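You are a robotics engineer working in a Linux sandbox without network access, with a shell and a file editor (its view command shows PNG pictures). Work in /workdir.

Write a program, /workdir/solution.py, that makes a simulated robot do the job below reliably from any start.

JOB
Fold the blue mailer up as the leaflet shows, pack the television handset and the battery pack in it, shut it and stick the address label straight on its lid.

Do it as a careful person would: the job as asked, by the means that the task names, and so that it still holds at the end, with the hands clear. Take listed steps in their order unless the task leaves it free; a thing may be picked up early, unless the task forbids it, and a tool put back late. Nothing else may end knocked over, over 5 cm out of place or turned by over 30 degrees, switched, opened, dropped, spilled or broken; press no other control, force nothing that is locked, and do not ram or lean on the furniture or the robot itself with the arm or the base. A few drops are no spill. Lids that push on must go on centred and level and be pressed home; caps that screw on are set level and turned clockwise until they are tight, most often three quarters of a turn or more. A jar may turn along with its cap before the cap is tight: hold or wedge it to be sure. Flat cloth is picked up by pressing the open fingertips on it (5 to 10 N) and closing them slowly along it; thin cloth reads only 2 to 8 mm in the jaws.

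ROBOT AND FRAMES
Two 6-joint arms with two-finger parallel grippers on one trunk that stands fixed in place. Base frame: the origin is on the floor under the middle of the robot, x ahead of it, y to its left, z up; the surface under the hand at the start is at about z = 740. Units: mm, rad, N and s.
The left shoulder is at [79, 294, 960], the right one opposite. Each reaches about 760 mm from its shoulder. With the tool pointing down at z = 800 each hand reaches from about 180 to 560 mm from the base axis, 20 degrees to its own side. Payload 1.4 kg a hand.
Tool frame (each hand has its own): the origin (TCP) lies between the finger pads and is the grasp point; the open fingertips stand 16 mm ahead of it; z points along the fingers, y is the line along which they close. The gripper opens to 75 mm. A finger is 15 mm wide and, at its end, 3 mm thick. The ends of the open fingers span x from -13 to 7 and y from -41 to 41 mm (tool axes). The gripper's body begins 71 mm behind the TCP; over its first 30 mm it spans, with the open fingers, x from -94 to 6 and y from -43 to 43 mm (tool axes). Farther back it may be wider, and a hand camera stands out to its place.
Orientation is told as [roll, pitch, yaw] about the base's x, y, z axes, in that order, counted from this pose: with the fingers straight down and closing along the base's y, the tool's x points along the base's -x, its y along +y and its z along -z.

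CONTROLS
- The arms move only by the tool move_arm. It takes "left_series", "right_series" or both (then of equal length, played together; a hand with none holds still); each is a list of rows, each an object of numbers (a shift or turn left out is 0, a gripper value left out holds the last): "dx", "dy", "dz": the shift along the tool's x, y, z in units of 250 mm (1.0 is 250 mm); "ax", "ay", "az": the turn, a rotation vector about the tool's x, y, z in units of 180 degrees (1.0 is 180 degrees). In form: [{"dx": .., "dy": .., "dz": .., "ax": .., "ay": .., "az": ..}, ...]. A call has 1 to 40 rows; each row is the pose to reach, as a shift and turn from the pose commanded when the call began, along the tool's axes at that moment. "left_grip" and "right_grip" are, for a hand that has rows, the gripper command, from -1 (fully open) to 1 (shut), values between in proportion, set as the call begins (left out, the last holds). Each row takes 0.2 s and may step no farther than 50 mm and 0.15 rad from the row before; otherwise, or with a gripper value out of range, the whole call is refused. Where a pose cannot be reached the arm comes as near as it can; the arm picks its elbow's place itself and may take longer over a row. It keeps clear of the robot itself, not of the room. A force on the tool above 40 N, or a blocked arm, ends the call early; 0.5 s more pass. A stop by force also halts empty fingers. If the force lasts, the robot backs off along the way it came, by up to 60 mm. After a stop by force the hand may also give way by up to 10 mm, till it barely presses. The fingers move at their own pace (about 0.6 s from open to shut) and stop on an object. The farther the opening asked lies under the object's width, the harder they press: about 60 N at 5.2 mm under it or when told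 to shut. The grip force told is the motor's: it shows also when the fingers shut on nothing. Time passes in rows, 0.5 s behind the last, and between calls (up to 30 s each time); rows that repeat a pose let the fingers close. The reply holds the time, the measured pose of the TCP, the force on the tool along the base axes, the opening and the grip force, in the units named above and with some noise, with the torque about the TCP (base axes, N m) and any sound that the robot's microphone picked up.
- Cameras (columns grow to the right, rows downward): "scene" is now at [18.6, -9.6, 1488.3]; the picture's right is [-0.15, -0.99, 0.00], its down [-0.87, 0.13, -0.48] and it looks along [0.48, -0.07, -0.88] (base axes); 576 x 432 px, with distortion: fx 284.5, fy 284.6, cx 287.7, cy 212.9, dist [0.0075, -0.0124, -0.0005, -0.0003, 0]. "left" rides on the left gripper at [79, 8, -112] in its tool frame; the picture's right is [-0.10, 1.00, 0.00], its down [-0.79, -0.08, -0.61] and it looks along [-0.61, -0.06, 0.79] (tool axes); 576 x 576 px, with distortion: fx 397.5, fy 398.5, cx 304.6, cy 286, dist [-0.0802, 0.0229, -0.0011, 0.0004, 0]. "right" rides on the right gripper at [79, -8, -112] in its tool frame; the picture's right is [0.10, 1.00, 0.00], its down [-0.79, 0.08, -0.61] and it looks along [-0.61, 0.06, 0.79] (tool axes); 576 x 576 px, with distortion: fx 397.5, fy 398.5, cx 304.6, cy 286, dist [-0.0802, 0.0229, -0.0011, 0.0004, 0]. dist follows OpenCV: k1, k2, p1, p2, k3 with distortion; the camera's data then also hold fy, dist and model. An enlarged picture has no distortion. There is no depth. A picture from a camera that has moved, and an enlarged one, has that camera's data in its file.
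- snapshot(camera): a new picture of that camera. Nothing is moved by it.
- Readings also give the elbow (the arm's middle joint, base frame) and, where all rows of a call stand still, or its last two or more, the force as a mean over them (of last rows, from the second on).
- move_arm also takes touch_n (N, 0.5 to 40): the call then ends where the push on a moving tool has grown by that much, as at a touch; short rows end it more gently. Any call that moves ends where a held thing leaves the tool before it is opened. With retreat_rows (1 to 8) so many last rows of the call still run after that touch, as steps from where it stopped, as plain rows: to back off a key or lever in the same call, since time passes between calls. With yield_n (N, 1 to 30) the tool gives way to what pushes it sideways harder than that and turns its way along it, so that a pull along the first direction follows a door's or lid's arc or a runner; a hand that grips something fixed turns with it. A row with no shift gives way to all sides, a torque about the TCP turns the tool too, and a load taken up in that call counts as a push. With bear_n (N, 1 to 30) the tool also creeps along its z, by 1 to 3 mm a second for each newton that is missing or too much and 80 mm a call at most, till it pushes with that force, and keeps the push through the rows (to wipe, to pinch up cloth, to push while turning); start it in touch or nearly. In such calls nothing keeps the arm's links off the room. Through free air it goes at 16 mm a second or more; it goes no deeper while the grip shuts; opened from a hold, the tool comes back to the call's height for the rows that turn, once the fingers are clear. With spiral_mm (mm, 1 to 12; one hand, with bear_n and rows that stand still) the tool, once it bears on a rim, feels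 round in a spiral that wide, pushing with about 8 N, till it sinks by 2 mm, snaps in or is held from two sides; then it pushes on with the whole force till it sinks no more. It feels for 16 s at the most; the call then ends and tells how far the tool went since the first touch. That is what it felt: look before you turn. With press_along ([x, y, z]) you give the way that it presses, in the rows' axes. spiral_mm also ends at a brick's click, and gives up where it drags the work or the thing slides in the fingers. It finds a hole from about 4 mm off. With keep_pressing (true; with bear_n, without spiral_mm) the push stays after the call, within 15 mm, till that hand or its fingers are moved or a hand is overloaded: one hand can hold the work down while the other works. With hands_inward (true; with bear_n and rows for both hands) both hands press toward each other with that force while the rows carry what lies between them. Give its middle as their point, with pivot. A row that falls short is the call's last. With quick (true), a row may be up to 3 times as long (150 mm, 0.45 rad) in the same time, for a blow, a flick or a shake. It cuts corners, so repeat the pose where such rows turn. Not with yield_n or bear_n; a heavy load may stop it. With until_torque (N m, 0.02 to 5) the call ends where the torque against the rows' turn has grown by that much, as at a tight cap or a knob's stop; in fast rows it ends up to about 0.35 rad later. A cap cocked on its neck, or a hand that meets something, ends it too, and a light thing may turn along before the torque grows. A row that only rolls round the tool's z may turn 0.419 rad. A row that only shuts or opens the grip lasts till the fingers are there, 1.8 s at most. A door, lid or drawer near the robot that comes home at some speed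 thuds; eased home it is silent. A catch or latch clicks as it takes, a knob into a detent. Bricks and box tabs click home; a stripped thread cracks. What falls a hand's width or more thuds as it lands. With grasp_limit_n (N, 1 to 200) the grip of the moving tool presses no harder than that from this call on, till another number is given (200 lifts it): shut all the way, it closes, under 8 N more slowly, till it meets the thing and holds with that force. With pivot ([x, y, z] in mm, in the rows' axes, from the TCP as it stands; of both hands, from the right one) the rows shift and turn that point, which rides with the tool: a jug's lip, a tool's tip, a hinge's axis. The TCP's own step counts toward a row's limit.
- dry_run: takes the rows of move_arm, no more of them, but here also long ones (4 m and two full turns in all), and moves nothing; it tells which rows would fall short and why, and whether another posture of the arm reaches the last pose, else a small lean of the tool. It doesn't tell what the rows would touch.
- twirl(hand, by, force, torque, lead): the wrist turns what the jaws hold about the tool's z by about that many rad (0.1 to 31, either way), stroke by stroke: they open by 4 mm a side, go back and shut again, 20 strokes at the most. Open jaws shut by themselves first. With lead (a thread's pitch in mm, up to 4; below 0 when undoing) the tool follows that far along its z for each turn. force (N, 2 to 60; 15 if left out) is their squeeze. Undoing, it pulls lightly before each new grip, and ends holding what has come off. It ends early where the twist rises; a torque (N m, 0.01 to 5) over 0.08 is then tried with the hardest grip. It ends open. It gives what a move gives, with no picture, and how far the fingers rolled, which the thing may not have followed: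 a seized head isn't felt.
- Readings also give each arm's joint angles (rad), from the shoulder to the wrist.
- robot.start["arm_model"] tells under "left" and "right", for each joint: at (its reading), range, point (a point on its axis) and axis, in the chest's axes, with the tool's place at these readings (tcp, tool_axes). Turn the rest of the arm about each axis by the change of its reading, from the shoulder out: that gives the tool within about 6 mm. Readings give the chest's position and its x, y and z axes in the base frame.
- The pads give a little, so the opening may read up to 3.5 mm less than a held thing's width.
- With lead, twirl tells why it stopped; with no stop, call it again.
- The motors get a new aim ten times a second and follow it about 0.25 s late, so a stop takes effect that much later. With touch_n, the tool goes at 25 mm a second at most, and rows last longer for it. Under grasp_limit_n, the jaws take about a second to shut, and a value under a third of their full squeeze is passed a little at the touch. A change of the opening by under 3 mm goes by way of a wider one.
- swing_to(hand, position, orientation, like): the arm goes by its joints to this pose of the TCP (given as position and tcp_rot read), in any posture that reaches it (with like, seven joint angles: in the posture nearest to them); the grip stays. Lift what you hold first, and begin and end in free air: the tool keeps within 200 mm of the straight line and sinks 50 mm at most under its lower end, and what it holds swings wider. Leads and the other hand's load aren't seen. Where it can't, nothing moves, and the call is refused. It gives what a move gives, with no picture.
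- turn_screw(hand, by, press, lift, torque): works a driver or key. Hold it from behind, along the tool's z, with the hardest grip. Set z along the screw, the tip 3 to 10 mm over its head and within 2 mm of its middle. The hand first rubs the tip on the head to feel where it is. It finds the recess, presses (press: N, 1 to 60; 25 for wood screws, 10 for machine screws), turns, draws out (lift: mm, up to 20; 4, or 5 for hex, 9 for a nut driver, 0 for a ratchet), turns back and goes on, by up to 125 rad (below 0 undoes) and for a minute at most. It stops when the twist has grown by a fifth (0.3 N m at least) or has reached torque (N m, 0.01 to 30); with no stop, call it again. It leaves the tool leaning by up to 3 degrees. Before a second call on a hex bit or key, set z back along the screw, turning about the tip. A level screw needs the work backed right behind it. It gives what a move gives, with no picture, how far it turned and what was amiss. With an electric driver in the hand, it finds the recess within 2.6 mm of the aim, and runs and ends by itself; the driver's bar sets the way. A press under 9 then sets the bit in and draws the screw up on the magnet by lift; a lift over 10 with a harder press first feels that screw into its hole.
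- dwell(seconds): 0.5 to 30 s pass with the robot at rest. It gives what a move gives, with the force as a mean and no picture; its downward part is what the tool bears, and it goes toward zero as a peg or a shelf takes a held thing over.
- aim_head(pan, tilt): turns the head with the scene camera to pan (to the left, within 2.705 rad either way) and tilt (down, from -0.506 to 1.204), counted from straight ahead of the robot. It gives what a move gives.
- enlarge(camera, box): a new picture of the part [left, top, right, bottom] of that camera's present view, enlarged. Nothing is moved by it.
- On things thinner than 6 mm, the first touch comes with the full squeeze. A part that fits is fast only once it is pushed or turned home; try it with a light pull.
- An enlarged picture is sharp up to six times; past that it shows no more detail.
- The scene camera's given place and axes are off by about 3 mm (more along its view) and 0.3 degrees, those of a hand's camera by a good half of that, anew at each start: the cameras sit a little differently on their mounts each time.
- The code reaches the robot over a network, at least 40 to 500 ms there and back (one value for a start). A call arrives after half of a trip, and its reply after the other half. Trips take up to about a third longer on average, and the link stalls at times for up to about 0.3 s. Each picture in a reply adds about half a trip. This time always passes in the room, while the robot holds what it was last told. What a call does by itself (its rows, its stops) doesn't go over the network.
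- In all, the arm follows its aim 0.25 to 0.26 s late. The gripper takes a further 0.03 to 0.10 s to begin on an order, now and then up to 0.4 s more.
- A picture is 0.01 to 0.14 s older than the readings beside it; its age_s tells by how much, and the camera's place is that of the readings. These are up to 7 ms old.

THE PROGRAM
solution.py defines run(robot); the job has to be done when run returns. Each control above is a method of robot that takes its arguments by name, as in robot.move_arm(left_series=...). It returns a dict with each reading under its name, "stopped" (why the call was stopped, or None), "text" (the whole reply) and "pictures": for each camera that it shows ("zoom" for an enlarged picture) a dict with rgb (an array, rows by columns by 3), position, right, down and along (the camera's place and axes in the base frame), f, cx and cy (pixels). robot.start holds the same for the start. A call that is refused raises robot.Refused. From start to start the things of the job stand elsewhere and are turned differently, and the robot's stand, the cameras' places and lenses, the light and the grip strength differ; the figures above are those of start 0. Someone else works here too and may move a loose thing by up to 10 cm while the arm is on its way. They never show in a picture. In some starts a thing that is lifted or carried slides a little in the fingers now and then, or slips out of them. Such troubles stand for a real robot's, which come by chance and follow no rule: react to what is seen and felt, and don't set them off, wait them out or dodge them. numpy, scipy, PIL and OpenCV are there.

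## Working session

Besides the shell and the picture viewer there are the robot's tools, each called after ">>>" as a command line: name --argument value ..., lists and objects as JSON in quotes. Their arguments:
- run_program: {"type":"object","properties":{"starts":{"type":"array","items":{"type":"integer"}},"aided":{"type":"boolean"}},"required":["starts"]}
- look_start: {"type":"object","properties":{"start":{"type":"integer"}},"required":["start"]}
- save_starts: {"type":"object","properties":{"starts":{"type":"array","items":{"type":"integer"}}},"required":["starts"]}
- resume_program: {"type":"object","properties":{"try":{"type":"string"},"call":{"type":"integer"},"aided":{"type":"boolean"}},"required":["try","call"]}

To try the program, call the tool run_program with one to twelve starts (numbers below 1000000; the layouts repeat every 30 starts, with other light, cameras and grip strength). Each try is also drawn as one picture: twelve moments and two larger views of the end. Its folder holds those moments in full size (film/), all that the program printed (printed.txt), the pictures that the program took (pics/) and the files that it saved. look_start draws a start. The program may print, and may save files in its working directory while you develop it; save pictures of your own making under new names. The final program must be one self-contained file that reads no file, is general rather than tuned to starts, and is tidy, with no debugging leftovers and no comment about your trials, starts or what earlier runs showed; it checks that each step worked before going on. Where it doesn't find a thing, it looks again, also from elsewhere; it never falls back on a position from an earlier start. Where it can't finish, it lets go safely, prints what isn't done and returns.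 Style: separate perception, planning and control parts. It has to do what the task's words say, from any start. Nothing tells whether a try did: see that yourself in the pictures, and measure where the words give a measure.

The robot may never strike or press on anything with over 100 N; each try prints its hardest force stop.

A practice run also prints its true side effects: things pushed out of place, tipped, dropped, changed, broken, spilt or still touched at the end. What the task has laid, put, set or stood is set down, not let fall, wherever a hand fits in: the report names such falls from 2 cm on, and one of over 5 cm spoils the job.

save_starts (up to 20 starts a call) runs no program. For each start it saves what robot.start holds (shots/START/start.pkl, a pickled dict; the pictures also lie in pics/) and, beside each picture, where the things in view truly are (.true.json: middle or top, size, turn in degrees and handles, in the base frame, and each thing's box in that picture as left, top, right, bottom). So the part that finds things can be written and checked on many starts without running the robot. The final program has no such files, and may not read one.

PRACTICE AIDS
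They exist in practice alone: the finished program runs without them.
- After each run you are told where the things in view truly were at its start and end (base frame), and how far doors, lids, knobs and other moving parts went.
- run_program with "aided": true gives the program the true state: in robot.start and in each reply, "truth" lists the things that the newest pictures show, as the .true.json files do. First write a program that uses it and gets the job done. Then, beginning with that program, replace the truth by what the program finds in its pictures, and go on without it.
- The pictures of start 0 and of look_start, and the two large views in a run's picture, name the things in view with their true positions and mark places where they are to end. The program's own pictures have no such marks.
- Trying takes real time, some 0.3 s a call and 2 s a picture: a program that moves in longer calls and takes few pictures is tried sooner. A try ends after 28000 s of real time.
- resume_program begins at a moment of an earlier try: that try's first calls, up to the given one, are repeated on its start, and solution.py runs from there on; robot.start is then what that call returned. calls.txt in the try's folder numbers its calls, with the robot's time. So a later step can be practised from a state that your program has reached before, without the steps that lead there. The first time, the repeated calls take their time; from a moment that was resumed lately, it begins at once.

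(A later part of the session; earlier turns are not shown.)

```bash
cd /workdir; for s in 2 7 17; do echo == $s; cut -c1-170 runs/083_start$s/log.txt | sed -n '/fold the back wall/,$p' | grep  "^##\|^---\|^!!!\|nudge\|fold_back_wall<\|NEAR" | head -42; done
```

```text
== 2
--- fold the back wall (call 101)
[106] fold_back_wall<work_through t=172 |r[112  -1  99] P[ -4.4  -3.  -13.2] g2 |l[ 13 -34   3] P[  0.4   3.8 -19.9] g0 box(395,74,-89,t0) B=137 L=-50 Rbe=-3 Rw=20
[109] fold_back_wall<work_through t=187 |r[109  50 117] P[-1.9 -1.6 -3.8] g2 B=112 L=-49 Rbe=-8
## box(395,74,-89,t0) B=80? L=-32? Rbe=-8? Rw=20 Lbe=-8
--- fold the front wall (call 118)
   NEAR {'left trunk': (-4, 21)}
   NEAR {'left trunk': (7, 0)}
## box(396,74,-90,t0) F=83? B=72? L=-32? Rbe=-8 Rw=20? Lbe=-8
--- fold the back wall (call 134)
[139] fold_back_wall<work_through t=261 |r[111  -3  95] P[ -3.8  -2.9 -10.8] g2 |l[ 14 -34   3] P[  0.2   3.6 -19.9] g0 F=73 B=144 L=-58 Rbe=-20
[142] fold_back_wall<work_through t=276 |r[108  55 120] P[-0.9 -1.  -1.4] g2 box(396,75,-90,t0) B=107 L=-42 Rbe=-11 Rw=21
## box(396,75,-90,t0) F=72? B=81? L=-32? Rbe=-11? Rw=21 Lbe=-11
--- fold the front wall (call 151)
## box(396,75,-90,t0) F=83? B=81? L=-32? Rbe=-11? Rw=21 Lbe=-11
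--- fold the left ears (call 164)
[176] nudge_back_ear<fold_ears t=369 |r[141 -15   0] P[  0.2   0.1 -12.8] g0 |l[-93  18  20] P[ 0.1 -1.3  0.1] g18 box(369,78,-80,t0) B=94 Lfe=89 Lbe=2
[177] nudge_back_ear<fold_ears t=372 |l[-162   35   20] P[ 0.5  0.3 -0.6] g18
## box(383,77,-85,t0) F=83? B=80? L=-32? Rbe=-8? Rw=17 Lfe=89 Lbe=86
--- slide the blank (call 192)
## box(407,73,-88,t0) F=83? B=80? L=-32? Rbe=-8 Rw=17? Lfe=89 Lbe=85
--- fold the right ears (call 203)
[215] nudge_back_ear<fold_ears t=470 |r[97 17 20] P[-2.4 -0.  -0.6] g18 Rfe=89 Rbe=94 Rw=18
[216] nudge_back_ear<fold_ears t=472 |r[164  39  19] P[-1.4  0.4 -0.7] g18 Rbe=48
## box(408,73,-88,t0) F=83? B=82? L=-32? Rfe=89 Rbe=89? Rw=17 Lfe=89 Lbe=85
--- roll the right wall (call 231)
!!! setback stopped in row 2 (left hand): the force on the tool passed its limit at 40 N (the readings are from after the stop); the commanded pose is now the measured on
## box(408,73,-88,t0) F=83? B=82? L=-32? Rfe=89 Rbe=89? Rw=17 Ro=90 Rt=76 Ri=104 Lfe=89 Lbe=85
--- roll the right wall (call 258)
!!! setback an edge of the card keeps slipping off the finger
## box(394,96,-89,t0) F=83? B=82? L=-32? Rfe=89 Rbe=89? Rw=17 Ro=90 Rt=76 Ri=104 Lfe=75 Lbe=85
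--- roll the right wall (call 285)
!!! setback stopped in row 19 (left hand): the force on the tool passed its limit at 40 N (the readings are from after the stop); the commanded pose is now the measured o
## box(388,102,-91,t0) F=82? B=82? L=-32? Rfe=90 Rbe=89? Rw=18 Ro=90 Rt=76 Ri=104 Lfe=72 Lbe=85
--- roll the right wall (call 295)
!!! setback an edge of the card keeps slipping off the finger
## box(378,119,-91,t0) F=82? B=82? L=-32? Rfe=89 Rbe=89? Rw=18 Ro=90 Rt=76 Ri=104 Lfe=72 Lbe=83
--- roll the right wall (call 322)
!!! setback stopped in row 19 (left hand): the force on the tool passed its limit at 40 N (the readings are from after the stop); the commanded pose is now the measured o
## box(373,124,-92,t0) F=82? B=82? L=-32? Rfe=90 Rbe=89? Rw=18 Ro=90 Rt=76 Ri=104 Lfe=72 Lbe=83
== 7
--- fold the back wall (call 118)
[123] fold_back_wall<work_through t=197 |r[111  -3  97] P[ -4.6  -2.6 -13.6] g2 |l[  9 -33   0] P[  0.2   2.3 -17.4] g0 box(405,78,-88,t0) B=140 L=-54 Rbe=-10 Rw=21
[126] fold_back_wall<work_through t=212 |r[111  49 116] P[-2.2 -1.6 -2.7] g2 B=114 L=-50 Rbe=-8
## box(405,78,-88,t0) B=80? L=-31? Rbe=-8 Rw=21 Lbe=-8
--- fold the front wall (call 135)
   NEAR {'left trunk': (7, 20)}
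   NEAR {'arms': (7, 22, '5[-20,-16,-60]>5[-114,85,-103]')}
   NEAR {'arms': (7, 1, '5[-20,-16,-60]>5[-114,85,-103]')}
## box(406,78,-89,t0) F=83? B=71? L=-31? Rbe=-8 Rw=21 Lbe=-8
--- fold the back wall (call 151)
[156] fold_back_wall<work_through t=286 |r[109  -2  97] P[ -3.3  -2.7 -10.4] g2 |l[ 11 -34   0] P[ -0.1   2.4 -17.3] g0 F=72 B=143 L=-58 Rbe=-18 Rw=20
[159] fold_back_wall<work_through t=301 |r[109  53 119] P[-0.6 -1.4 -0.8] g2 B=110 L=-45 Rbe=-11 Rw=21
## box(407,78,-89,t0) F=71? B=81? L=-33? Rbe=-11 Rw=20 Lbe=-11?
--- fold the front wall (call 168)
   NEAR {'arms': (4, 13, '5[-20,-16,-60]>5[-114,85,-103]')}
## box(407,78,-89,t0) F=83? B=81? L=-33? Rbe=-11 Rw=20 Lbe=-11?
--- fold the left ears (call 181)
   NEAR {'left joint': (5, 8)}
[193] nudge_back_ear<fold_ears t=394 |l[-96  17  19] P[ 1.1 -1.4  0.4] g18 box(406,78,-89,t0) Lfe=90 Lbe=92
[194] nudge_back_ear<fold_ears t=397 |l[-161   39   20] P[-0.2 -0.2 -0. ] g18 Lfe=89 Lbe=47
## box(406,78,-89,t0) F=83? B=82? L=-32? Rbe=-11 Rw=20 Lfe=89 Lbe=88?
--- fold the right ears (call 209)
[221] nudge_back_ear<fold_ears t=476 |r[93 21 20] P[ 0.4 -2.1 -0.8] g18 box(381,76,-98,t0) B=92 Rfe=89 Rbe=2 Rw=21 Lbe=88
[222] nudge_back_ear<fold_ears t=478 |r[160  37  17] P[ 0.8 -0.4  0.4] g18
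## box(383,77,-97,t0) F=83? B=61? L=-34? Rfe=89 Rbe=102 Rw=66 Lfe=89 Lbe=88
--- slide the blank (call 237)
## box(409,74,-91,t0) F=83? B=61? L=-34? Rfe=89 Rbe=102 Rw=65 Lfe=89 Lbe=88
--- fold the back wall (call 246)
[251] fold_back_wall<work_through t=548 |r[118 -55  44] P[-3.9  0.7 -3.8] g0 |l[ 11 -34   0] P[  0.2   2.7 -17.5] g0 F=72 B=78
[254] fold_back_wall<work_through t=562 |r[106  41 111] P[-0.5  0.  -1.1] g0 L=-32
## box(410,74,-91,t0) F=71? B=61? L=-32? Rfe=89 Rbe=102 Rw=56 Lfe=89 Lbe=88
--- fold the back wall (call 263)
[268] fold_back_wall<work_through t=589 |r[117 -56  43] P[-2.2  0.3 -2.2] g0 |l[  9 -35   0] P[  0.2   2.8 -18.4] g0 box(410,74,-91,t0) F=71
[271] fold_back_wall<work_through t=604 |r[105  39 109] P[ 1.1 -0.5  0.3] g0 L=-32
## box(410,74,-91,t0) F=70? B=62? L=-32? Rfe=89 Rbe=102 Rw=56 Lfe=89 Lbe=88
--- fold the back wall (call 280)
[285] fold_back_wall<work_through t=630 |r[116 -55  44] P[-2.5  0.5 -2.8] g0 |l[ 10 -35   0] P[  0.2   2.7 -18.2] g0 F=70 B=81
[288] fold_back_wall<work_through t=645 |r[107  40 109] P[ 0.  -0.2 -0.5] g0 L=-32
## box(410,74,-91,t0) F=70? B=61? L=-32? Rfe=89 Rbe=102 Rw=56 Lfe=89 Lbe=88
== 17
--- fold the back wall (call 198)
[203] fold_back_wall<work_through t=386 |r[110  -1 101] P[ -3.7  -3.2 -12.1] g2 |l[  6 -34   1] P[  0.8   3.  -18.3] g0 box(395,77,-90,t0) B=138 L=-52 Rbe=-6 Rw=20
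[206] fold_back_wall<work_through t=401 |r[109  51 117] P[-1.5 -1.9 -3.1] g2 B=114 L=-50 Rbe=-8 Rw=21
## box(395,77,-90,t0) B=80? L=-31? Rbe=-8 Rw=21 Lbe=-8
--- fold the front wall (call 215)
   NEAR {'left trunk': (2, 21)}
## box(396,77,-90,t0) F=82? B=72? L=-32? Rbe=-8 Rw=21 Lbe=-8
--- fold the back wall (call 231)
[236] fold_back_wall<work_through t=481 |r[106  -6  98] P[ -1.3  -3.3 -10. ] g2 |l[ 10 -32   1] P[  0.4   2.7 -18.3] g0 box(395,79,-91,t0) F=73 B=145 L=-60 Rbe=-23 Rw=18
[239] fold_back_wall<work_through t=497 |r[107  55 122] P[-0.1 -1.2 -1.7] g2 B=108 L=-44 Rbe=-13 Rw=20
## box(395,80,-91,t0) F=73? B=82? L=-34? Rbe=-13 Rw=21 Lbe=-13
--- fold the front wall (call 248)
## box(395,80,-91,t0) F=82? B=82? L=-34? Rbe=-13 Rw=21 Lbe=-13
--- fold the left ears (call 261)
   NEAR {'left joint': (5, 12)}
[273] nudge_back_ear<fold_ears t=596 |l[-94  10  24] P[ 0.9  0.2 -0. ] g18 box(394,81,-91,t0) Lfe=89 Lbe=94
[274] nudge_back_ear<fold_ears t=598 |l[-161   37   26] P[ 0.2  0.  -0.5] g18 Lbe=48
## box(393,82,-90,t0) F=82? B=86? L=-33? Rbe=-13 Rw=21 Lfe=89 Lbe=87?
--- fold the right ears (call 289)
   NEAR {'right joint': (7, 15)}
   NEAR {'right joint': (8, 0)}
[301] nudge_back_ear<fold_ears t=683 |r[93 20 23] P[ 0.2 -1.4  0. ] g19 |l[-140  -16    1] P[ -0.2  -0.  -12.4] g0 box(369,79,-99,t0) B=92 Rfe=89 Rbe=2 Lbe=87
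[302] nudge_back_ear<fold_ears t=686 |r[160  36  19] P[ 0.1  0.4 -0.2] g19
!!! setback stopped in row 7 (right hand): the held thing left the tool; the commanded pose is now the measured one
## box(366,83,-101,t0) F=82? B=88? L=-35? Rfe=89 Rbe=2 Rw=97 Lfe=89 Lbe=87
--- slide the blank (call 316)
## box(388,77,-94,t0) F=82? B=88? L=-35? Rfe=89 Rbe=2 Rw=90 Lfe=89 Lbe=87
--- slide the blank (call 325)
## box(391,77,-93,t0) F=82? B=88? L=-35? Rfe=90 Rbe=2 Rw=90 Lfe=89 Lbe=87
--- fold the right ears (call 334)
[338] nudge_back_ear<fold_ears t=760 |r[96 12 22] P[-0.5 -0.9 -0.8] g0 Rfe=89 Rbe=93
[339] nudge_back_ear<fold_ears t=762 |r[161  35  20] P[-0.2  0.5 -0. ] g0 Rbe=48
## box(391,77,-93,t0) F=82? B=82? L=-35? Rfe=89 Rbe=88 Rw=78 Lfe=89 Lbe=87
--- roll the right wall (call 354)
   NEAR {'arms': (2, 15, '4[-118,0,-165]>2[-173,-79,-72]')}
   NEAR {'arms': (6, 0, '4[-118,-8,-197]>2[-173,-79,-72]')}
   NEAR {'arms': (4, 15, '4[-118,0,-165]>2[-173,-79,-72]')}
   NEAR {'arms': (8, 0, '4[-118,-8,-197]>2[-173,-79,-72]')}
   NEAR {'arms': (4, 5, '4[-118,0,-165]>2[-173,-79,-72]')}
   NEAR {'arms': (4, 0, '4[-118,0,-165]>2[-173,-79,-72]')}
!!! setback a side wall's tabs did not click home
## box(401,79,-92,t0) F=81? B=79? L=-34? Rfe=89 Rbe=88 Rw=78 Ro=51 Rt=34 Ri=72 Lfe=84 Lbe=87
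```

```bash
cd /workdir; cut -c1-190 runs/083_start2/log.txt | sed -n '/roll the right wall (call 231)/,/call 258/p'; echo; cut -c1-170 runs/083_start4/log.txt | grep -B2 -A1 "stopped in" | grep -v '^!!!\|^--$' | head -24;  cut -c1-190 runs/083_start4/log.txt | sed -n '/fold the left ears (call 249)/,/call 312/p' | grep -v "^===" | head -20; head -5 runs/083_start4/calls.txt; ls runs/083_start4 | head -30 | tr '\n' ' '
```

```text
--- roll the right wall (call 231)
[235] pry<roll_side_wall t=523 |r[222  -3  -2] P[-8.3  0.6 -3.7] g0 |l[-46  -4   3] P[  5.3   0.3 -19.5] g0 box(408,73,-88,t0) B=82 Rbe=89
[236] pry<roll_side_wall t=528 |r[196  -2  62] P[-2.4  0.5 -0.5] g0 Ro=11 Rt=28 Ri=15
[237] insist<roll_side_wall t=532 |r[163   0  13] P[-4.4  0.4 -2. ] g0 Ro=9 Rt=42 Ri=12
[238] insist<roll_side_wall t=535 |r[94  0 75] P[-0.8 -0.1 -0.6] g0 Ro=88 Rt=22 Ri=4
[239] insist<roll_side_wall t=537 |r[72  1 55] P[-1.  -0.  -1.3] g56 B=81 Rfe=96 Rbe=95 Ro=91 Rt=73 Ri=12
[240] insist<roll_side_wall t=538 |r[75  2 48] P[-0.5 -0.3 -2.4] g50 B=82 Rt=80 Ri=25
[241] insist<roll_side_wall t=540 |r[75  2 41] P[ 0.1  0.1 -2.9] g45 B=83 Rfe=92 Rbe=93 Ro=90 Rt=85 Ri=35
[242] insist<roll_side_wall t=541 |r[81  2 32] P[-0.   0.2 -3.2] g34 Rbe=92 Ro=89 Rt=86 Ri=55
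[243] insist<roll_side_wall t=543 |r[89  3 27] P[-0.3  0.  -2.7] g20 Ro=90 Ri=78
[244] insist<lock_tabs t=544 |r[92  3 28] P[ 0.4 -0.5 -2.8] g11 B=82 Rfe=89 Rbe=89 Rt=70 Ri=106
[245] insist<lock_tabs t=546 |r[93  2 27] P[ 0.2 -0.5 -4.7] g9 Rfe=90 Rbe=90 Rt=69 Ri=111
[246] insist<lock_tabs t=550 |r[95  2 10] P[ -0.1  -0.3 -15.2] g9 Rt=76 Ri=104
[247] insist<lock_tabs t=551 |r[93  3 10] P[ 0.3 -0.9 -0.4] g9
[248] insist<lock_tabs t=552 |r[95  0 10] P[-0.  -0.3 -1. ] g22 Rfe=89 Rbe=89 Ri=103
[249] insist<lock_tabs t=553 |r[93  0 11] P[ 1.6 -2.   4.3] g10 |l[-44  -1   6] P[  2.2   0.4 -21. ] g0
      > stopped in row 2 (left hand): the force on the tool passed its limit at 40 N (the readings are from after the stop); the commanded pose is now the measured one Rfe=90 Rbe=90 Ri=104
!!! setback stopped in row 2 (left hand): the force on the tool passed its limit at 40 N (the readings are from after the stop); the commanded pose is now the measured one
[250] insist<recover t=554 |r[93  0 11] P[ 0.  0. -0.] g24 Rfe=89 Rbe=89
[251] insist<recover t=557 |r[102 -15 131] P[-0.1 -0.  -0.4] g24
[252] insist<recover t=558 |l[-45  -1   5] P[0.1 0.  0.6] g14
[253] insist<recover t=560 |l[-80 -11 129] P[-0.5  0.2  3. ] g14
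## box(408,73,-88,t0) F=83? B=82? L=-32? Rfe=89 Rbe=89? Rw=17 Ro=90 Rt=76 Ri=104 Lfe=89 Lbe=85
=== checkpoint 258 at call 258

[60] slide<square_up t=113 |r[-26  45   1] P[  0.2  -6.2 -11.8] g0 |l[ 104 -151    2] P[ 4.7 -0.8 -9.2] g0 box(413,108,-166,t0)
[68] slide<square_up t=132 |r[ 57 129   4] P[-1.4  1.5 -9.7] g0 |l[  19 -120    1] P[  7.1   5.5 -33.3] g0
      > stopped in row 11 (left hand): the force on the tool passed its limit at 40 N (the readings are from after the stop); the commanded pose is now the measured one b
[69] insist<recover t=134 |r[ 60 129   6] P[-0.4 -0.1 -0.2] g14 box(404,95,-150,t0)
--- fold the back wall (call 164)
[168] grip_wing<fold_back_wall t=347 |r[106 137  97] P[-0.5  0.3  0.5] g2 |l[ 13 -29   5] P[  0.6   0.2 -18.2] g0
      > stopped in row 1 (left hand): the force on the tool passed its limit at 40 N (the readings are from after the stop); the commanded pose is now the measured one B=
[169] insist<recover t=349 |r[107 136  96] P[-0.5  0.3  0. ] g16 B=44 Rw=26
   NEAR {'arms': (-2, 24, '5[-20,-16,-60]>5[-114,85,-103]')}
[201] fold_front_wall<work_through t=438 |r[ 9 13  5] P[ -0.   -1.9 -20.6] g0 |l[-27 -57   3] P[ 0.3 10.9 -7.2] g0
      > stopped in row 28 (left hand): the force on the tool passed its limit at 40 N (the readings are from after the stop); the commanded pose is now the measured one b
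[202] insist<recover t=440 |r[ 9 13  7] P[-0.   0.1 -0.6] g14 box(421,75,-94,t0) F=66
--- slide the blank (call 278)
[279] reach<slide t=645 |r[141 -35   5] P[-1.2  2.6  4.9] g0 |l[-128  -17   35] P[ 0.6  0.7 -8.2] g0
      > stopped in row 17 (right hand): the force on the tool passed its limit at 40 N (the readings are from after the stop); the commanded pose is now the measured one 
[280] insist<recover t=646 |r[135 -32  10] P[ 0.6 -0.2 -2.4] g14
[429] insist<lock_tabs t=1056 |r[90  2 59] P[ -3.6   4.4 -21. ] g22 F=79 Rfe=89 Rbe=89 Ro=88 Rt=47 Ri=74
[430] insist<lock_tabs t=1059 |r[92  2 63] P[ -2.7   3.  -17.5] g11 |l[-47  -2   5] P[  0.9   0.4 -20.5] g0
      > stopped in row 4 (right hand): the held thing left the tool; the commanded pose is now the measured one B=80 Rfe=90 Rbe=90 Ro=90 Rt=46 Ri=94
[431] insist<lock_tabs t=1061 |r[91  1 59] P[ -2.3   2.7 -15.9] g11 Rfe=92 Rbe=92 Ro=91 Rt=47 Ri=93
   NEAR {'arms': (-8, 2, '4[-118,0,-165]>2[-173,-79,-72]')}
[433] insist<lock_tabs t=1066 |r[93  1 61] P[ -4.5   5.4 -42.8] g7
      > stopped in row 7 (right hand): the arm was blocked; the commanded pose is now the measured one Rfe=90 Rbe=90 Ro=90 Rt=45 Ri=122
[434] insist<recover t=1067 |r[92  1 61] P[0.  0.1 0. ] g21 Rfe=88 Rbe=89 Ro=85 Rt=40 Ri=79
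--- fold the left ears (call 249)
!!! setback the left hand does not reach [489. 242. 850.]
[260] insist<recover t=607 |r[141 -20   1] P[ 0.2  0.7 -2.3] g14 box(428,71,-92,t0) Lfe=89
[261] insist<recover t=610 |r[181 -36  97] P[ 0.8  1.5 13.7] g14 box(425,63,-92,t0)
[262] insist<recover t=612 |l[-92 -19  93] P[ 0.1  0.3 -1. ] g32
[263] insist<recover t=614 |l[-91 -20 143] P[ 0.2  0.2 -3.4] g32
## box(425,63,-92,t0) F=79? B=80? L=-33? Rbe=-8 Rw=21 Lfe=89 Lbe=-8
--- fold the left ears (call 268)
!!! setback the left hand does not reach [504. 226. 815.]
[271] insist<recover t=629 |r[151 -31   0] P[ 0.4  0.7 -2.5] g13 box(426,63,-92,t0) B=77 Rt=2
[272] insist<recover t=632 |r[182 -37  95] P[ 3.7 -1.5 19.6] g14 box(426,60,-92,t0)
[273] insist<recover t=634 |l[-225  -53  131] P[-0.1 -0.1 -0.1] g14
## box(426,60,-92,t0) F=79? B=77? L=-33? Rbe=-8 Rw=21 Lfe=89 Lbe=-8
--- slide the blank (call 278)
[279] reach<slide t=645 |r[141 -35   5] P[-1.2  2.6  4.9] g0 |l[-128  -17   35] P[ 0.6  0.7 -8.2] g0
      > stopped in row 17 (right hand): the force on the tool passed its limit at 40 N (the readings are from after the stop); the commanded pose is now the measured one box(427,60,-91,t0)
!!! setback stopped in row 17 (right hand): the force on the tool passed its limit at 40 N (the readings are from after the stop); the commanded pose is now the measured one
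[280] insist<recover t=646 |r[135 -32  10] P[ 0.6 -0.2 -2.4] g14
[281] insist<recover t=649 |r[154 -25 145] P[ 1.1 -1.  -5.4] g14
[282] insist<recover t=651 |l[-128  -16   37] P[ 0.1  0.1 -1. ] g14
1 1.6 s aim_head
2 4.3 s move_arm
3 4.7 s snapshot
4 5.5 s enlarge
5 9.2 s move_arm
calls.txt ck_136.pkl ck_152.pkl ck_177.pkl ck_194.pkl ck_210.pkl ck_236.pkl ck_249.pkl ck_268.pkl ck_278.pkl ck_312.pkl ck_325.pkl ck_345.pkl ck_373.pkl ck_411.pkl ck_442.pkl ck_476.pkl ck_497.pkl ck_530.pkl ck_flat.pkl film film.png log.txt look_0135.pkl look_0151.pkl look_0164.pkl look_0176.pkl look_0193.pkl look_0209.pkl look_0219.pkl 
```

```bash
cd /workdir; grep -h -B1 "click" runs/0[4-7]*/log.txt | grep -v "^--" | cut -c1-200 | tail -24; grep -c "heard" runs/083*/log.txt; grep -h "^##" runs/07*/log.txt | tail -2
```

```text
[225] insist<run t=532 |r[93  2  7] P[  0.4  -0.1 -13.4] g9 plan[95  0  8][  0   0 -14]
      > heard: click, click box(414,71,-86,t0) Rfe=89 Rw=20 Rt=81 Ri=99
head pan, tilt: [0.024, 1.054]
heard: click, click
  File "solution.py", line 1450, in roll_side_wall
    raise Setback("a side wall's tabs did not click home")
<run_path>.Setback: a side wall's tabs did not click home
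  File "solution.py", line 1449, in roll_side_wall
    raise Setback("a side wall's tabs did not click home")
<run_path>.Setback: a side wall's tabs did not click home
  File "solution.py", line 1449, in roll_side_wall
    raise Setback("a side wall's tabs did not click home")
<run_path>.Setback: a side wall's tabs did not click home
  File "solution.py", line 1449, in roll_side_wall
    raise Setback("a side wall's tabs did not click home")
<run_path>.Setback: a side wall's tabs did not click home
[282] insist<lock_tabs t=657 |l[-95   0  22] P[  1.3   2.1 -24.6] g9 plan[-95  -4   5][  0   0 -14]
      > heard: click, click Lt=80 Li=100
runs/083_start11/log.txt:0
runs/083_start17/log.txt:0
runs/083_start18/log.txt:0
runs/083_start2/log.txt:0
runs/083_start4/log.txt:0
runs/083_start7/log.txt:0
## up40 {'name': 'address label', 'centre': [408.0, -300.0, 843.0], 'size': [62.0, 85.0, 0.0], 'yaw': -80.0, 'tilt': 41, 'foot_top_z': [815.0, 871.0], 'n': 56}
## up80 {'name': 'address label', 'centre': [391.0, -303.0, 880.0], 'size': [62.0, 85.0, 0.0], 'yaw': -80.0, 'tilt': 49, 'foot_top_z': [849.0, 912.0], 'n': 60}
```

```bash
cd /workdir; cut -c1-170 runs/083_start4/log.txt | sed -n '/roll the right wall (call 373)/,/call 442/p' | grep -v "^===" | head -52
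```

```text
--- roll the right wall (call 373)
[377] pry<roll_side_wall t=935 |r[224  -1  -2] P[-8.6  0.1 -3.1] g0 |l[-47  -4   2] P[  5.3   0.1 -19.2] g0 box(423,71,-91,t0) F=79 B=82 Rbe=89
[378] pry<roll_side_wall t=941 |r[197   0  65] P[-2.5  0.  -1.3] g0 |l[-48  -4   1] P[  2.1   0.1 -19.1] g0 Ro=12 Rt=31 Ri=15
[379] insist<roll_side_wall t=945 |r[165   0  12] P[-5.6  0.9 -2.4] g0 Ro=8 Rt=44 Ri=12
[380] insist<roll_side_wall t=948 |r[96 -1 73] P[-1.1 -0.1 -0.7] g0 Rfe=90 Rbe=90 Ro=90 Rt=23 Ri=5
[381] insist<roll_side_wall t=951 |r[74 -1 54] P[-1.2  0.  -1. ] g55 B=81 Rfe=103 Rbe=104 Ro=92 Rt=74 Ri=14
[382] insist<roll_side_wall t=952 |r[77 -1 49] P[-0.8  0.1 -3.6] g50 F=80 Rbe=106 Ri=31
[383] insist<roll_side_wall t=954 |r[77  0 41] P[ 0.1  0.2 -2.8] g45 Rfe=99 Rbe=99 Rt=71 Ri=51
[384] insist<roll_side_wall t=956 |r[81  1 32] P[-0.   0.4 -3.4] g34 Rfe=96 Rbe=95 Ro=91 Rt=70 Ri=73
[385] insist<roll_side_wall t=958 |r[92  2 27] P[ 0.1 -0.5 -2.3] g20 Rfe=90 Rbe=89 Ro=89 Rt=67 Ri=97
[386] insist<lock_tabs t=960 |r[95  2 27] P[-0.  -0.7 -2.4] g11 Rbe=90 Ro=90 Ri=110
[387] insist<lock_tabs t=962 |r[96  2 26] P[ 0.  -0.9 -4. ] g9 F=81 Rt=66 Ri=114
[388] insist<lock_tabs t=966 |r[96  1 21] P[ -1.3   0.9 -20.3] g9 F=82 B=82
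[389] insist<lock_tabs t=968 |r[96  2 24] P[-1.2  0.5 -6.4] g9 box(423,70,-91,t0) Ri=113
[390] insist<lock_tabs t=970 |r[93  3 18] P[-0.3 -0.2 -3.6] g22 Rfe=89 Rbe=89 Ro=89 Rt=62 Ri=106
[391] insist<lock_tabs t=972 |r[96  1 21] P[ 0.2 -0.9 -0.4] g9 Rfe=90 Rbe=90 Ro=90 Rt=65 Ri=115
[392] insist<lock_tabs t=974
[393] insist<lock_tabs t=978 |r[96  0 16] P[ -1.1   0.8 -18.9] g9 Rt=66 Ri=114
[394] insist<lock_tabs t=980 |r[95  1 19] P[-1.   0.6 -5.1] g9
[395] insist<lock_tabs t=982 |r[94  2 18] P[-0.6  0.2 -4.2] g22 Rfe=89 Rbe=89 Rt=63 Ri=107
[396] insist<lock_tabs t=984 |r[95  1 22] P[ 0.2 -0.8 -0.8] g11 F=81 Rfe=90 Rbe=90 Ri=115
[397] insist<lock_tabs t=986 |r[96  1 21] P[ 0.1 -0.9 -2.6] g9 Rt=64 Ri=116
[398] insist<lock_tabs t=991 |r[98 -2 14] P[ -1.    0.7 -24.3] g9 F=82 Rt=65 Ri=114
[399] insist<lock_tabs t=993 |r[96  1 20] P[-1.   0.6 -5.4] g9 Rt=66
[400] insist<lock_tabs t=994 |r[94  3 18] P[-0.6  0.1 -4.1] g22 Rfe=89 Rbe=89 Ro=89 Rt=62 Ri=107
!!! setback a side wall's tabs did not click home
[403] insist<recover t=1001 |r[ 99  -1 119] P[-0.4  0.5 -0.8] g36 F=80 B=81 Rfe=88 Ro=52 Rt=40 Ri=69
[404] insist<recover t=1003 |r[ 98  -9 170] P[-0.7  0.7 -3.5] g36
[405] insist<recover t=1005 |l[-49  -2  82] P[ 0.2  0.2 -0.5] g14
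[406] insist<recover t=1006 |l[-74  -1 129] P[ 0.7  0.5 -1.2] g14
## box(423,70,-91,t0) F=80? B=81? L=-32? Rfe=88 Rbe=89? Rw=19 Ro=52 Rt=40 Ri=69 Lfe=89 Lbe=89
--- roll the right wall (call 411)
[414] insist<roll_side_wall t=1024 |r[123  -1  72] P[-0.6  0.2 -1. ] g56
[415] insist<roll_side_wall t=1027 |r[70 -1 73] P[-3.9  1.9 -4.1] g56 F=79 Rfe=100 Rbe=102 Ro=92
[416] insist<roll_side_wall t=1028 |r[73  0 65] P[-2.6  1.4 -7.5] g50 Rfe=93 Rbe=93 Ro=91
[417] insist<roll_side_wall t=1030 |r[84  0 60] P[-3.7  1.7 -9.8] g45 Rfe=89 Rbe=89 Ro=81
[418] insist<roll_side_wall t=1032 |r[90  0 58] P[ -3.9   2.5 -14. ] g34 Rfe=88 Ro=80 Rt=44 Ri=72
[419] insist<roll_side_wall t=1034 |r[95  1 59] P[ -3.9   2.8 -16. ] g20 Ro=84 Rt=43 Ri=82
[420] insist<lock_tabs t=1035 |r[93  2 60] P[ -2.5   2.6 -16.3] g11 Rfe=90 Rbe=90 Ro=90 Rt=42 Ri=98
[421] insist<lock_tabs t=1038 |r[94  1 60] P[ -2.6   2.6 -18.2] g6 F=80 Rt=44 Ri=123
[422] insist<lock_tabs t=1042 |r[97 -2 50] P[ -3.6   4.1 -33. ] g6 box(424,70,-91,t0)
[423] insist<lock_tabs t=1044 |r[94  2 59] P[ -3.9   4.2 -21.2] g6
[424] insist<lock_tabs t=1045 |r[91  2 59] P[ -3.7   4.3 -20.9] g22 Rfe=89 Rbe=89 Ro=87 Ri=74
[425] insist<lock_tabs t=1047 |r[92  2 60] P[ -2.5   2.8 -16.5] g11 Rfe=94 Rbe=95 Ro=91 Rt=46 Ri=92
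[426] insist<lock_tabs t=1049 |r[94  2 60] P[ -2.7   2.8 -18.6] g8 F=79 Rfe=92 Rbe=93 Rt=48 Ri=112
[427] insist<lock_tabs t=1053 |r[96 -2 50] P[ -3.7   4.2 -33.1] g8 F=80 Rbe=92 Rt=49 Ri=113
[428] insist<lock_tabs t=1055 |r[93  2 59] P[ -3.9   4.3 -21.2] g8
[429] insist<lock_tabs t=1056 |r[90  2 59] P[ -3.6   4.4 -21. ] g22 F=79 Rfe=89 Rbe=89 Ro=88 Rt=47 Ri=74
[430] insist<lock_tabs t=1059 |r[92  2 63] P[ -2.7   3.  -17.5] g11 |l[-47  -2   5] P[  0.9   0.4 -20.5] g0
      > stopped in row 4 (right hand): the held thing left the tool; the commanded pose is now the measured one B=80 Rfe=90 Rbe=90 Ro=90 Rt=46 Ri=94
[431] insist<lock_tabs t=1061 |r[91  1 59] P[ -2.3   2.7 -15.9] g11 Rfe=92 Rbe=92 Ro=91 Rt=47 Ri=93
[432] insist<lock_tabs t=1063 |r[92  0 58] P[ -2.4   2.8 -17.8] g7 box(424,71,-91,t0) Rfe=91 Rbe=91 Rt=46 Ri=118
```

```bash
cd /workdir; cat dev/sim.py | cut -c1-260; grep -h -B14 "heard: click" runs/06*/log.txt runs/07*/log.txt | grep "^\[" | cut -c1-175 | tail -13
```

```text
"""My own rough physics model (from measurements) with the robot's call interface."""
import mujoco, pickle, time
from copy import deepcopy
from scipy.spatial import ConvexHull
def nm(k): return k if isinstance(k,str) else k[0].replace(' ','_')+('R' if k[1]>0 else 'L')
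TRUTHNAME={'front':'front wall','back':'back wall','lid':'lid','flap':'tuck flap'}
for s_,w_ in((1,'right'),(-1,'left')):
    for k_,t_ in(('front ear','front ear'),('back ear','back ear'),('wing','lid wing'),('outer','outer wall'),('top','wall top'),('inner','inner wall')): TRUTHNAME[k_,s_]=w_+' '+t_
def S(a,k=1e-3): return ' '.join(f'{x*k:.6g}' for x in np.ravel(a))
def QU(R): return S(np.roll(Rotation.from_matrix(R).as_quat(),1),1)
def finger_pieces(s):
    L=[(16,-6,8,3),(0,-19.5,8,6),(-15,-32,8,8),(-36,-50,9,15),(-58,-90,10,22)]
    return [np.array([(x,s*y,z) for z,a,b,t in L[i:i+2] for x in(a,b) for y in(0,t)],float) for i in range(4)]
def cyl(c0,c1,r,n=12):
    c0,c1=np.array(c0,float),np.array(c1,float); z=unit(c1-c0); x=unit(np.cross(z,[.3,.5,.81])); y=np.cross(z,x)
    return np.array([c+r*(x*cos(a)+y*sin(a)) for c in(c0,c1) for a in np.arange(n)*360/n])
def box(lo,hi): return np.array([(x,y,z) for x in(lo[0],hi[0]) for y in(lo[1],hi[1]) for z in(lo[2],hi[2])],float)
def hand_pieces(side):
    return {'body':box((-94,-43,-90),(6,43,-60)),'motor':cyl((-44,0,-88),(-44,0,-170),35),'stick':cyl((0,0,-105),(85,-8*side,-125),7,6),
            'cam':(box((-21,-21,-25),(21,21,2))@turn(V,-37.6).T+(79,-8*side,-112))}
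class Refused(Exception): pass
class Sim:
    Refused=Refused
    def __init__(s,place,items=(),feeder=None,mu=(0.52,0.5,0.4),seed=0,kk=1.0,neg=140):
        st=pickle.load(open('/workdir/shots/7/start.pkl','rb')); s.model=st['arm_model']; s.shapes=[]; meshes=[]
        def geom(name,body,P,col,cls,mass=None):
            meshes.append(f'<mesh name="{name}" vertex="{S(P)}" inertia="convex"/>'); s.shapes.append((name,body,P,col))
            return f'<geom name="{name}" type="mesh" mesh="{name}" class="{cls}" '+(f'mass="{mass}"' if mass else '')+'/>'
        s.arms={h:Arm(s.model[h],vec(0,0,960)) for h in('left','right')}; X=''; act=''; excl=''
        for side in SIDES:
            h=HAND_NAME[side]; A=s.arms[h]; close=''
            for j in range(6):
                X+=f'<body name="{h}{j}" gravcomp="1"><joint name="{h}{j}" pos="{S(A.points[j])}" axis="{S(A.axes[j],1)}" ref="{A.home[j]}" range="{A.low[j]} {A.high[j]}" armature="{.032 if j<3 else .002}" damping="{5 if j<3 else 1.2}" frictionloss="{[.35,1.05
                X+=f'<inertial pos="{S((A.points[j]+A.points[min(j+1,5)])/2)}" mass="{[.3,1.4,1,.45,.4,.3][j]}" diaginertia=".001 .001 .001"/>'; close+='</body>'
                act+=f'<position joint="{h}{j}" kp="{80 if j<3 else 10}"/>'
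                if j in(1,2): X+=geom(f'{h}_link{j}',f'{h}{j}',cyl(A.points[j],A.points[j+1],34),(225,225,225),h)
                if j==3:
                    X+=geom(f'{h}_wrist',f'{h}{j}',cyl(A.points[3]-A.axes[3]*35,A.points[3]+A.axes[3]*35,34),(70,70,70),h)
                    X+=geom(f'{h}_wrist2',f'{h}{j}',cyl(A.tcp+A.tool@(-44,0,-166)+A.axes[4]*-30,A.tcp+A.tool@(-44,0,-166)+A.axes[4]*100,31),(70,70,70),h)
            X+=f'<body name="{h}tool" pos="{S(A.tcp)}" quat="{QU(A.tool)}" gravcomp="1">'
            for n,P in hand_pieces(side).items(): X+=geom(f'{h}_{n}',h+'tool',P,(90,90,90),h,.08)
            for f in(1,-1):
                X+=f'<body name="{h}f{f}" gravcomp="1"><joint name="{h}f{f}" type="slide" axis="0 {f} 0" range="0 .0375" solreflimit=".004 1" solimplimit=".99 .999 .001" armature=".3" damping="60"/>'
                for i,P in enumerate(finger_pieces(f)): X+=geom(f'{h}_f{"+" if f>0 else "-"}{i}',f'{h}f{f}',P,(140,120,110),h,.01)
                X+='</body>'; act+=f'<position joint="{h}f{f}" kp="23000" forcerange="-60 60"/>'
            X+='</body>'+close
        def slab(out,panel,name):
            P=out.copy()
            lines=[PANELS[k] for k in PANELS if PANELS[k].parent==name]+([panel] if panel.parent else [])
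            for L in lines:
                n=np.cross(L.axis,UP); d=(P-L.hinge)@n; sg=np.sign(d.mean())
                P+=np.where(np.abs(d)<.5,sg*1.15,0)[:,None]*n
            return np.vstack([P+UP*1.1,P-UP*1.1])
        def body(k):
            p=PANELS[k]; n=nm(k); o=''
            area=abs(np.cross(p.outline,np.roll(p.outline,-1,0))[:,2].sum())/2; m=area*.5e-6
            if p.parent is None:
                o+=f'<body name="base" pos="{S(place.origin)}" quat="{QU(place.axes)}"><freejoint name="box"/>'
                parts=[((-89.5,-52.9),(89.5,52.9))]+[((min(a*93,a*97.2),-52.9),(max(a*93,a*97.2),52.9)) for a in(1,-1)]
                for i,(lo,hi) in enumerate(parts): o+=geom(f'base{i}','base',box((*lo,0),(*hi,2.2)),(60,110,190),'card',m if i==0 else 1e-4)
            else:
                d=(p.outline-p.hinge)@np.cross(p.axis,UP); on=p.outline[np.abs(d)<.5]@p.axis; K=kk*.25*(on.max()-on.min())/108
                o+=f'<body name="{n}"><joint name="{n}" pos="{S(p.hinge)}" axis="{S(p.axis,1)}" range="{np.radians(-neg)} {np.radians(140)}" stiffness="{K}" damping="{K*.03}" frictionloss="{K*.025}" armature="2e-5" solreflimit=".004 1" solimplimit=".97 .99 .00
                o+=geom(n,n,slab(p.outline,p,k),(60,110,190),'card',m)
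                if k[0]=='inner':
                    for a in(1,-1): o+=geom(f'{n}tab{a}',n,np.array([(k[1]*u,a*v,w) for u,v in((224,17),(227.3,19.5),(227.3,36.5),(224,39)) for w in(0,2.2)]),(220,220,240),'card',1e-5)
            return o+''.join(body(c) for c in PANELS if PANELS[c].parent==k)+'</body>'
        X+=body('base'); s.items=items
        for name,size,pl,mass,col in items:
            n=name.split()[0]; X+=f'<body name="{n}" pos="{S(pl.origin+UP*size[2]/2)}" quat="{QU(pl.axes)}"><freejoint/>'+geom(n,n,box(-np.array(size)/2,np.array(size)/2),col,'item',mass)+'</body>'
        X+=geom('plate','world',box((-100,-450,800),(150,450,848)),(50,50,55),'plate')
        if feeder: X+=geom('feeder','world',feeder.world(box((-60,-60,0),(60,60,75))),(40,40,50),'item')
        s.shapes.append(('table','world',box((150,-550,730),(800,550,740)),(130,150,135)))
        xml=f'''<mujoco><compiler angle="radian" autolimits="true"/><option timestep=".002" integrator="implicitfast" cone="elliptic" impratio="10"><flag multiccd="enable"/></option>
<default><geom solref=".004 1" solimp=".97 .995 .001" condim="3"/>
<default class="left"><geom contype="1" conaffinity="14" friction="{mu[0]}" priority="2"/></default><default class="right"><geom contype="2" conaffinity="13" friction="{mu[0]}" priority="2"/></default>
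<default class="card"><geom contype="4" conaffinity="7" friction="{mu[2]}"/></default><default class="item"><geom contype="4" conaffinity="7" friction=".6" priority="1"/></default><default class="plate"><geom contype="8" conaffinity="0"/></default></default>
<asset>{''.join(meshes)}</asset><worldbody><geom name="table" type="plane" pos="0 0 .74" size="2 2 1" contype="4" conaffinity="7" friction="{mu[1]}" priority="1"/>{X}</worldbody>
<equality>{''.join(f'<joint joint1="{h}f1" joint2="{h}f-1" solref=".004 1" solimp=".99 .999 .001"/>' for h in s.arms)}</equality>
<contact><exclude body1="leftf1" body2="leftf-1"/>{''.join(f'<exclude body1="{nm(("outer",a))}" body2="{nm(("inner",a))}"/>' for a in SIDES)}</contact><actuator>{act}</actuator></mujoco>'''
        s.m=mujoco.MjModel.from_xml_string(xml); s.d=mujoco.MjData(s.m); m=s.m
        s.jq={h:np.array([m.joint(f'{h}{j}').qposadr[0] for j in range(6)]) for h in s.arms}; s.ja={'right':np.arange(6),'left':np.arange(8,14)}
        s.keys=[k for k in PANELS if k!='base']; s.hq=np.array([m.joint(nm(k)).qposadr[0] for k in s.keys])
        s.hj=np.array([m.joint(nm(k)).id for k in s.keys]); s.hl=kk*np.array([crease_length(k)*{'top':.77,'inner':.8}.get(k[0],1) for k in s.keys])
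        s.qc={h:A.home.copy() for h,A in s.arms.items()}; s.cmd={h:A.pose(A.home) for h,A in s.arms.items()}; s.g={h:.0375 for h in s.arms}; s.gc=dict(s.g)
        for h in s.arms:
            for f in(1,-1): s.d.qpos[m.joint(f'{h}f{f}').qposadr[0]]=.0375
        s.frames=[]; s.seen={}; s.n=0; s.rec=False; s.verbose=True; s.run(0.1,None); s.start=dict(s.reply(),arm_model=s.model)
    def save(s): return deepcopy((s.d.qpos.copy(),s.d.qvel.copy(),s.m.qpos_spring.copy(),s.qc,s.cmd,s.g,s.gc,s.m.actuator_forcerange.copy()))
    def load(s,x):
        q,v,r,s.qc,s.cmd,s.g,s.gc,fr=deepcopy(x); s.d.qpos[:]=q; s.d.qvel[:]=v; s.m.qpos_spring[s.hq]=r[s.hq]; s.m.actuator_forcerange[:]=fr; mujoco.mj_forward(s.m,s.d)
    def set_angles(s,A):
        for k,a in A.items(): i=s.hq[s.keys.index(k)]; s.d.qpos[i]=s.m.qpos_spring[i]=np.radians(a)
    def run(s,T,path):
        m,d=s.m,s.d; f=np.zeros(6)
        for i in range(int(round(T/.02))):
            for h in s.arms:
                if path and h in path:
                    Q=path[h]; t=np.clip((i*.02-.15)/.2,0,len(Q)-1); k=min(int(t),len(Q)-2); s.qc[h]=Q[k]+(Q[k+1]-Q[k])*(t-k)
                d.ctrl[s.ja[h]]=s.qc[h]; s.gc[h]+=np.clip(s.g[h]-s.gc[h],-.0013,.0013); d.ctrl[s.ja[h][-1]+1:s.ja[h][-1]+3]=s.gc[h]
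            mujoco.mj_step(m,d,10)
            q=d.qpos[s.hq]; r=m.qpos_spring[s.hq]; y=np.radians(15)
            sg=np.sign(q); aq=np.abs(q); ar=r*sg; on=(aq>y)&(aq-ar>y)
            ar=np.where(on,np.maximum(ar,.55*(aq-y)),ar); ar=np.where(on&(.68*(aq-y)>ar),ar+(.68*(aq-y)-ar)*.02/5,ar); m.qpos_spring[s.hq]=np.where(on,ar*sg,r)
            ar=np.abs(m.qpos_spring[s.hq]); far=y+ar/.55; m.jnt_stiffness[s.hj]=s.hl*1.08/1000/(far-ar)
            if i%3==0:
                for c in range(d.ncon):
                    a,b=m.geom(d.contact.geom1[c]).name,m.geom(d.contact.geom2[c]).name
                    if b.startswith(('left','right')) and not a.startswith(('left','right')): a,b=b,a
                    if a.startswith(('left','right')):
                        mujoco.mj_contactForce(m,d,c,f); s.seen[a,b]=max(s.seen.get((a,b),0),np.linalg.norm(f[:3]))
            if s.rec and i%10==0: s.frames.append((d.time,s.n,d.qpos.copy()))
    def place(s):
        b=s.d.body('base'); R=b.xmat.reshape(3,3); return Place(*(b.xpos[:2]*1000),np.degrees(np.arctan2(R[1,0],R[0,0]))),np.degrees(np.arccos(min(1,R[2,2])))
    def angles(s): return dict(zip(s.keys,np.degrees(s.d.qpos[s.hq])))
    def reply(s):
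        pl,tilt=s.place(); r={'t':round(s.d.time,1),'stopped':None,'text':'','pictures':{},'chest position':[0,0,960.]}
        r['truth']=[{'name':'blue mailer','centre':[pl.x,pl.y,741],'yaw':pl.yaw,'tilt':round(tilt)}]+[{'name':'blue mailer '+TRUTHNAME[k],'now':a} for k,a in s.angles().items()]
        for name,*_ in s.items:
            b=s.d.body(name.split()[0]); R=b.xmat.reshape(3,3); r['truth'].append({'name':name,'centre':(b.xpos*1000).round(1).tolist(),'yaw':np.degrees(np.arctan2(R[1,0],R[0,0])),'tilt':round(np.degrees(np.arccos(min(1,R[2,2]))))})
        for h,A in s.arms.items():
            q=s.d.qpos[s.jq[h]]; p,R=A.pose(q); w=-np.linalg.solve(A.jacobian(q,np.zeros(3)).T,(s.qc[h]-q)*np.r_[[8e4]*3,[1e4]*3])
            r.update({h+'_position':p,h+'_tcp_rot':Rotation.from_matrix(R@TOOL_DOWN).as_euler('xyz'),h+'_joint angles':np.insert(q,2,0),h+'_wrist_force':w[:3],h+'_torque':w[3:]/1000,
                      h+'_finger_gap':sum(s.d.joint(f'{h}f{f}').qpos[0] for f in(1,-1))*1000,h+'_grasp_force':abs(s.d.actuator_force[s.ja[h][-1]+1])})
        return r
    def move_arm(s,left_series=None,right_series=None,left_grip=None,right_grip=None,grasp_limit_n=None,**k):
        path={}; s.n+=1
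        for h,rows,g in(('left',left_series,left_grip),('right',right_series,right_grip)):
            if not rows: continue
            p0,R0=s.cmd[h]; Q=[s.qc[h]]; prev=(p0,R0); assert len(rows)<=40
            for r in rows:
                p=p0+R0@vec(*(r.get(a,0) for a in('dx','dy','dz')))*250; R=R0@rotation(vec(*(r.get(a,0) for a in('ax','ay','az')))*np.pi)
                assert np.linalg.norm(p-prev[0])<=50 and np.linalg.norm(rotvec(R@prev[1].T))<=.15; prev=(p,R)
                q,e=s.arms[h].solve(p,R,Q[-1]); Q.append(q)
                if e>1: print('SIM falls short',h,p.round(),round(e,1))
            s.cmd[h]=prev; path[h]=Q; n=len(rows)
            if g is not None: s.g[h]=(1-g)/2*.0375-(.0026 if g==1 else 0)
            if grasp_limit_n: a=s.ja[h][-1]+1; s.m.actuator_forcerange[a:a+2]=(-min(60,grasp_limit_n),60)
        s.run(n*.2+.7,path); return s.reply()
    def dwell(s,seconds): s.n+=1; s.run(seconds,None); return s.reply()
    def snapshot(s,camera): return {'truth':s.reply()['truth'],'pictures':{},'text':'','stopped':None}
    def contacts(s):
        o={}
        for (a,b),f in s.seen.items():
            if f>.3 and not(a[:5]==b[:5]): o.setdefault(a.replace('left_','L.').replace('right_','R.'),[]).append(f'{b}:{f:.0f}')
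        s.seen={}; return ' '.join(f'{a}>{",".join(v)}' for a,v in sorted(o.items()))
    def draw(s,eye,at,size=(400,300),f=520,qpos=None):
        d=s.d
        if qpos is not None: d=mujoco.MjData(s.m); d.qpos[:]=qpos; mujoco.mj_kinematics(s.m,d)
        eye=np.array(eye,float); z=unit(at-eye); x=unit(np.cross(z,UP)); C=np.array([x,np.cross(z,x),z]); Wd,H=size
        im=np.full((H,Wd,3),245,np.uint8); Z=np.zeros((H,Wd)); ID=np.zeros((H,Wd),np.int32); gx,gy=np.meshgrid((np.arange(Wd)-Wd/2)/f,(np.arange(H)-H/2)/f); fid=0
        for name,body,P,col in s.shapes:
            if name=='plate' or 'link1' in name: continue
            b=d.body(body); Pw=P@b.xmat.reshape(3,3).T+b.xpos*1000; Pc=(Pw-eye)@C.T
            if Pc[:,2].min()<20 and name!='table': continue
            hull=ConvexHull(Pc); eqs=np.unique(hull.equations.round(4),axis=0)
            for e in eqs:
                if e[3]<=0: continue
                on=Pc[np.abs(Pc@e[:3]+e[3])<.15]
                if len(on)<3: continue
                mask=np.zeros((H,Wd),np.uint8)
                if name=='table':
                    if abs((e[:3]@C)[2])<.9: continue
                    mask[:]=1
                else: cv2.fillConvexPoly(mask,cv2.convexHull((on[:,:2]/on[:,2:]*f+(Wd/2,H/2)).round().astype(np.int32)),1)
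                yy,xx=np.nonzero(mask); inv=np.clip(-(gx[yy,xx]*e[0]+gy[yy,xx]*e[1]+e[2])/e[3],0 if name=='table' else 1/on[:,2].max(),1 if name=='table' else 1/on[:,2].min()); k=inv>Z[yy,xx]; yy,xx=yy[k],xx[k]
                Z[yy,xx]=inv[k]; im[yy,xx]=np.array(col)*(.65+.35*((e[:3]@C)@unit(vec(-.3,-.4,.85)))); fid+=1; ID[yy,xx]=fid if name[:4] not in('left','righ') else hash(name)%9999+1000
        im[(ID!=np.roll(ID,1,0))|(ID!=np.roll(ID,1,1))]//=2
        return im
[270] insist<roll_side_wall t=635 |l[-156    0   34] P[ 7.2  1.  -3.5] g0 plan[-145    0   33][2 0 1] Lo=30 Lt=32 Li=8
[271] insist<roll_side_wall t=636 |l[-106    1   64] P[ 2.2  1.3 -4.6] g0 plan[-118    0   47][2 0 0] Lbe=88 Lo=83 Lt=24
[272] insist<roll_side_wall t=638 |l[-96   1  67] P[ 0.9 -0.4  0.1] g0 plan[-101    0   66][2 0 0] Lfe=92 Lbe=92 Lo=91 Lt=21
[273] insist<roll_side_wall t=639 |l[-94   1  76] P[ 0.6 -0.1  0.3] g0 plan[-100    0   73][2 0 0] Lfe=90 Lbe=89 Lo=89
[274] insist<roll_side_wall t=640 |l[-92   2  58] P[ 1.8 -0.1 -3.3] g56 plan[-92   0  59][ 1  0 -2] Lfe=91 Lbe=91 Lo=90 Lt=58 Li=18
[275] insist<roll_side_wall t=642 |l[-73   2  53] P[ 1.3  0.2 -1.9] g57 plan[-76   0  54][ 2  0 -2] Lt=71 Li=16
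[276] insist<roll_side_wall t=644 |l[-76   1  47] P[ 0.5 -0.2 -2.8] g50 plan[-78   0  48][ 1  0 -3] Lt=86 Li=18
[277] insist<roll_side_wall t=645 |l[-77   2  39] P[-0.1  0.1 -2.6] g46 plan[-78   0  39][ 0  0 -2] Lfe=90 Lbe=90 Lt=90 Li=31
[278] insist<roll_side_wall t=647 |l[-83   2  27] P[-0.1 -0.1 -1.6] g32 plan[-84   0  28][ 0  0 -2] Lt=91 Li=55
[279] insist<roll_side_wall t=649 |l[-90   2  26] P[ 0.3  0.3 -2.8] g21 plan[-91   0  25][ 0  0 -2] Li=72
[280] insist<lock_tabs t=650 |l[-93   2  27] P[-0.3 -0.5 -2.7] g11 plan[-95  -4  24][ 0  0 -2] Lt=70 Li=106
[281] insist<lock_tabs t=653 |l[-95   1  26] P[-0.1 -0.6 -4.5] g9 plan[-95  -4  24][ 0  0 -4] Li=110
[282] insist<lock_tabs t=657 |l[-95   0  22] P[  1.3   2.1 -24.6] g9 plan[-95  -4   5][  0   0 -14]
```

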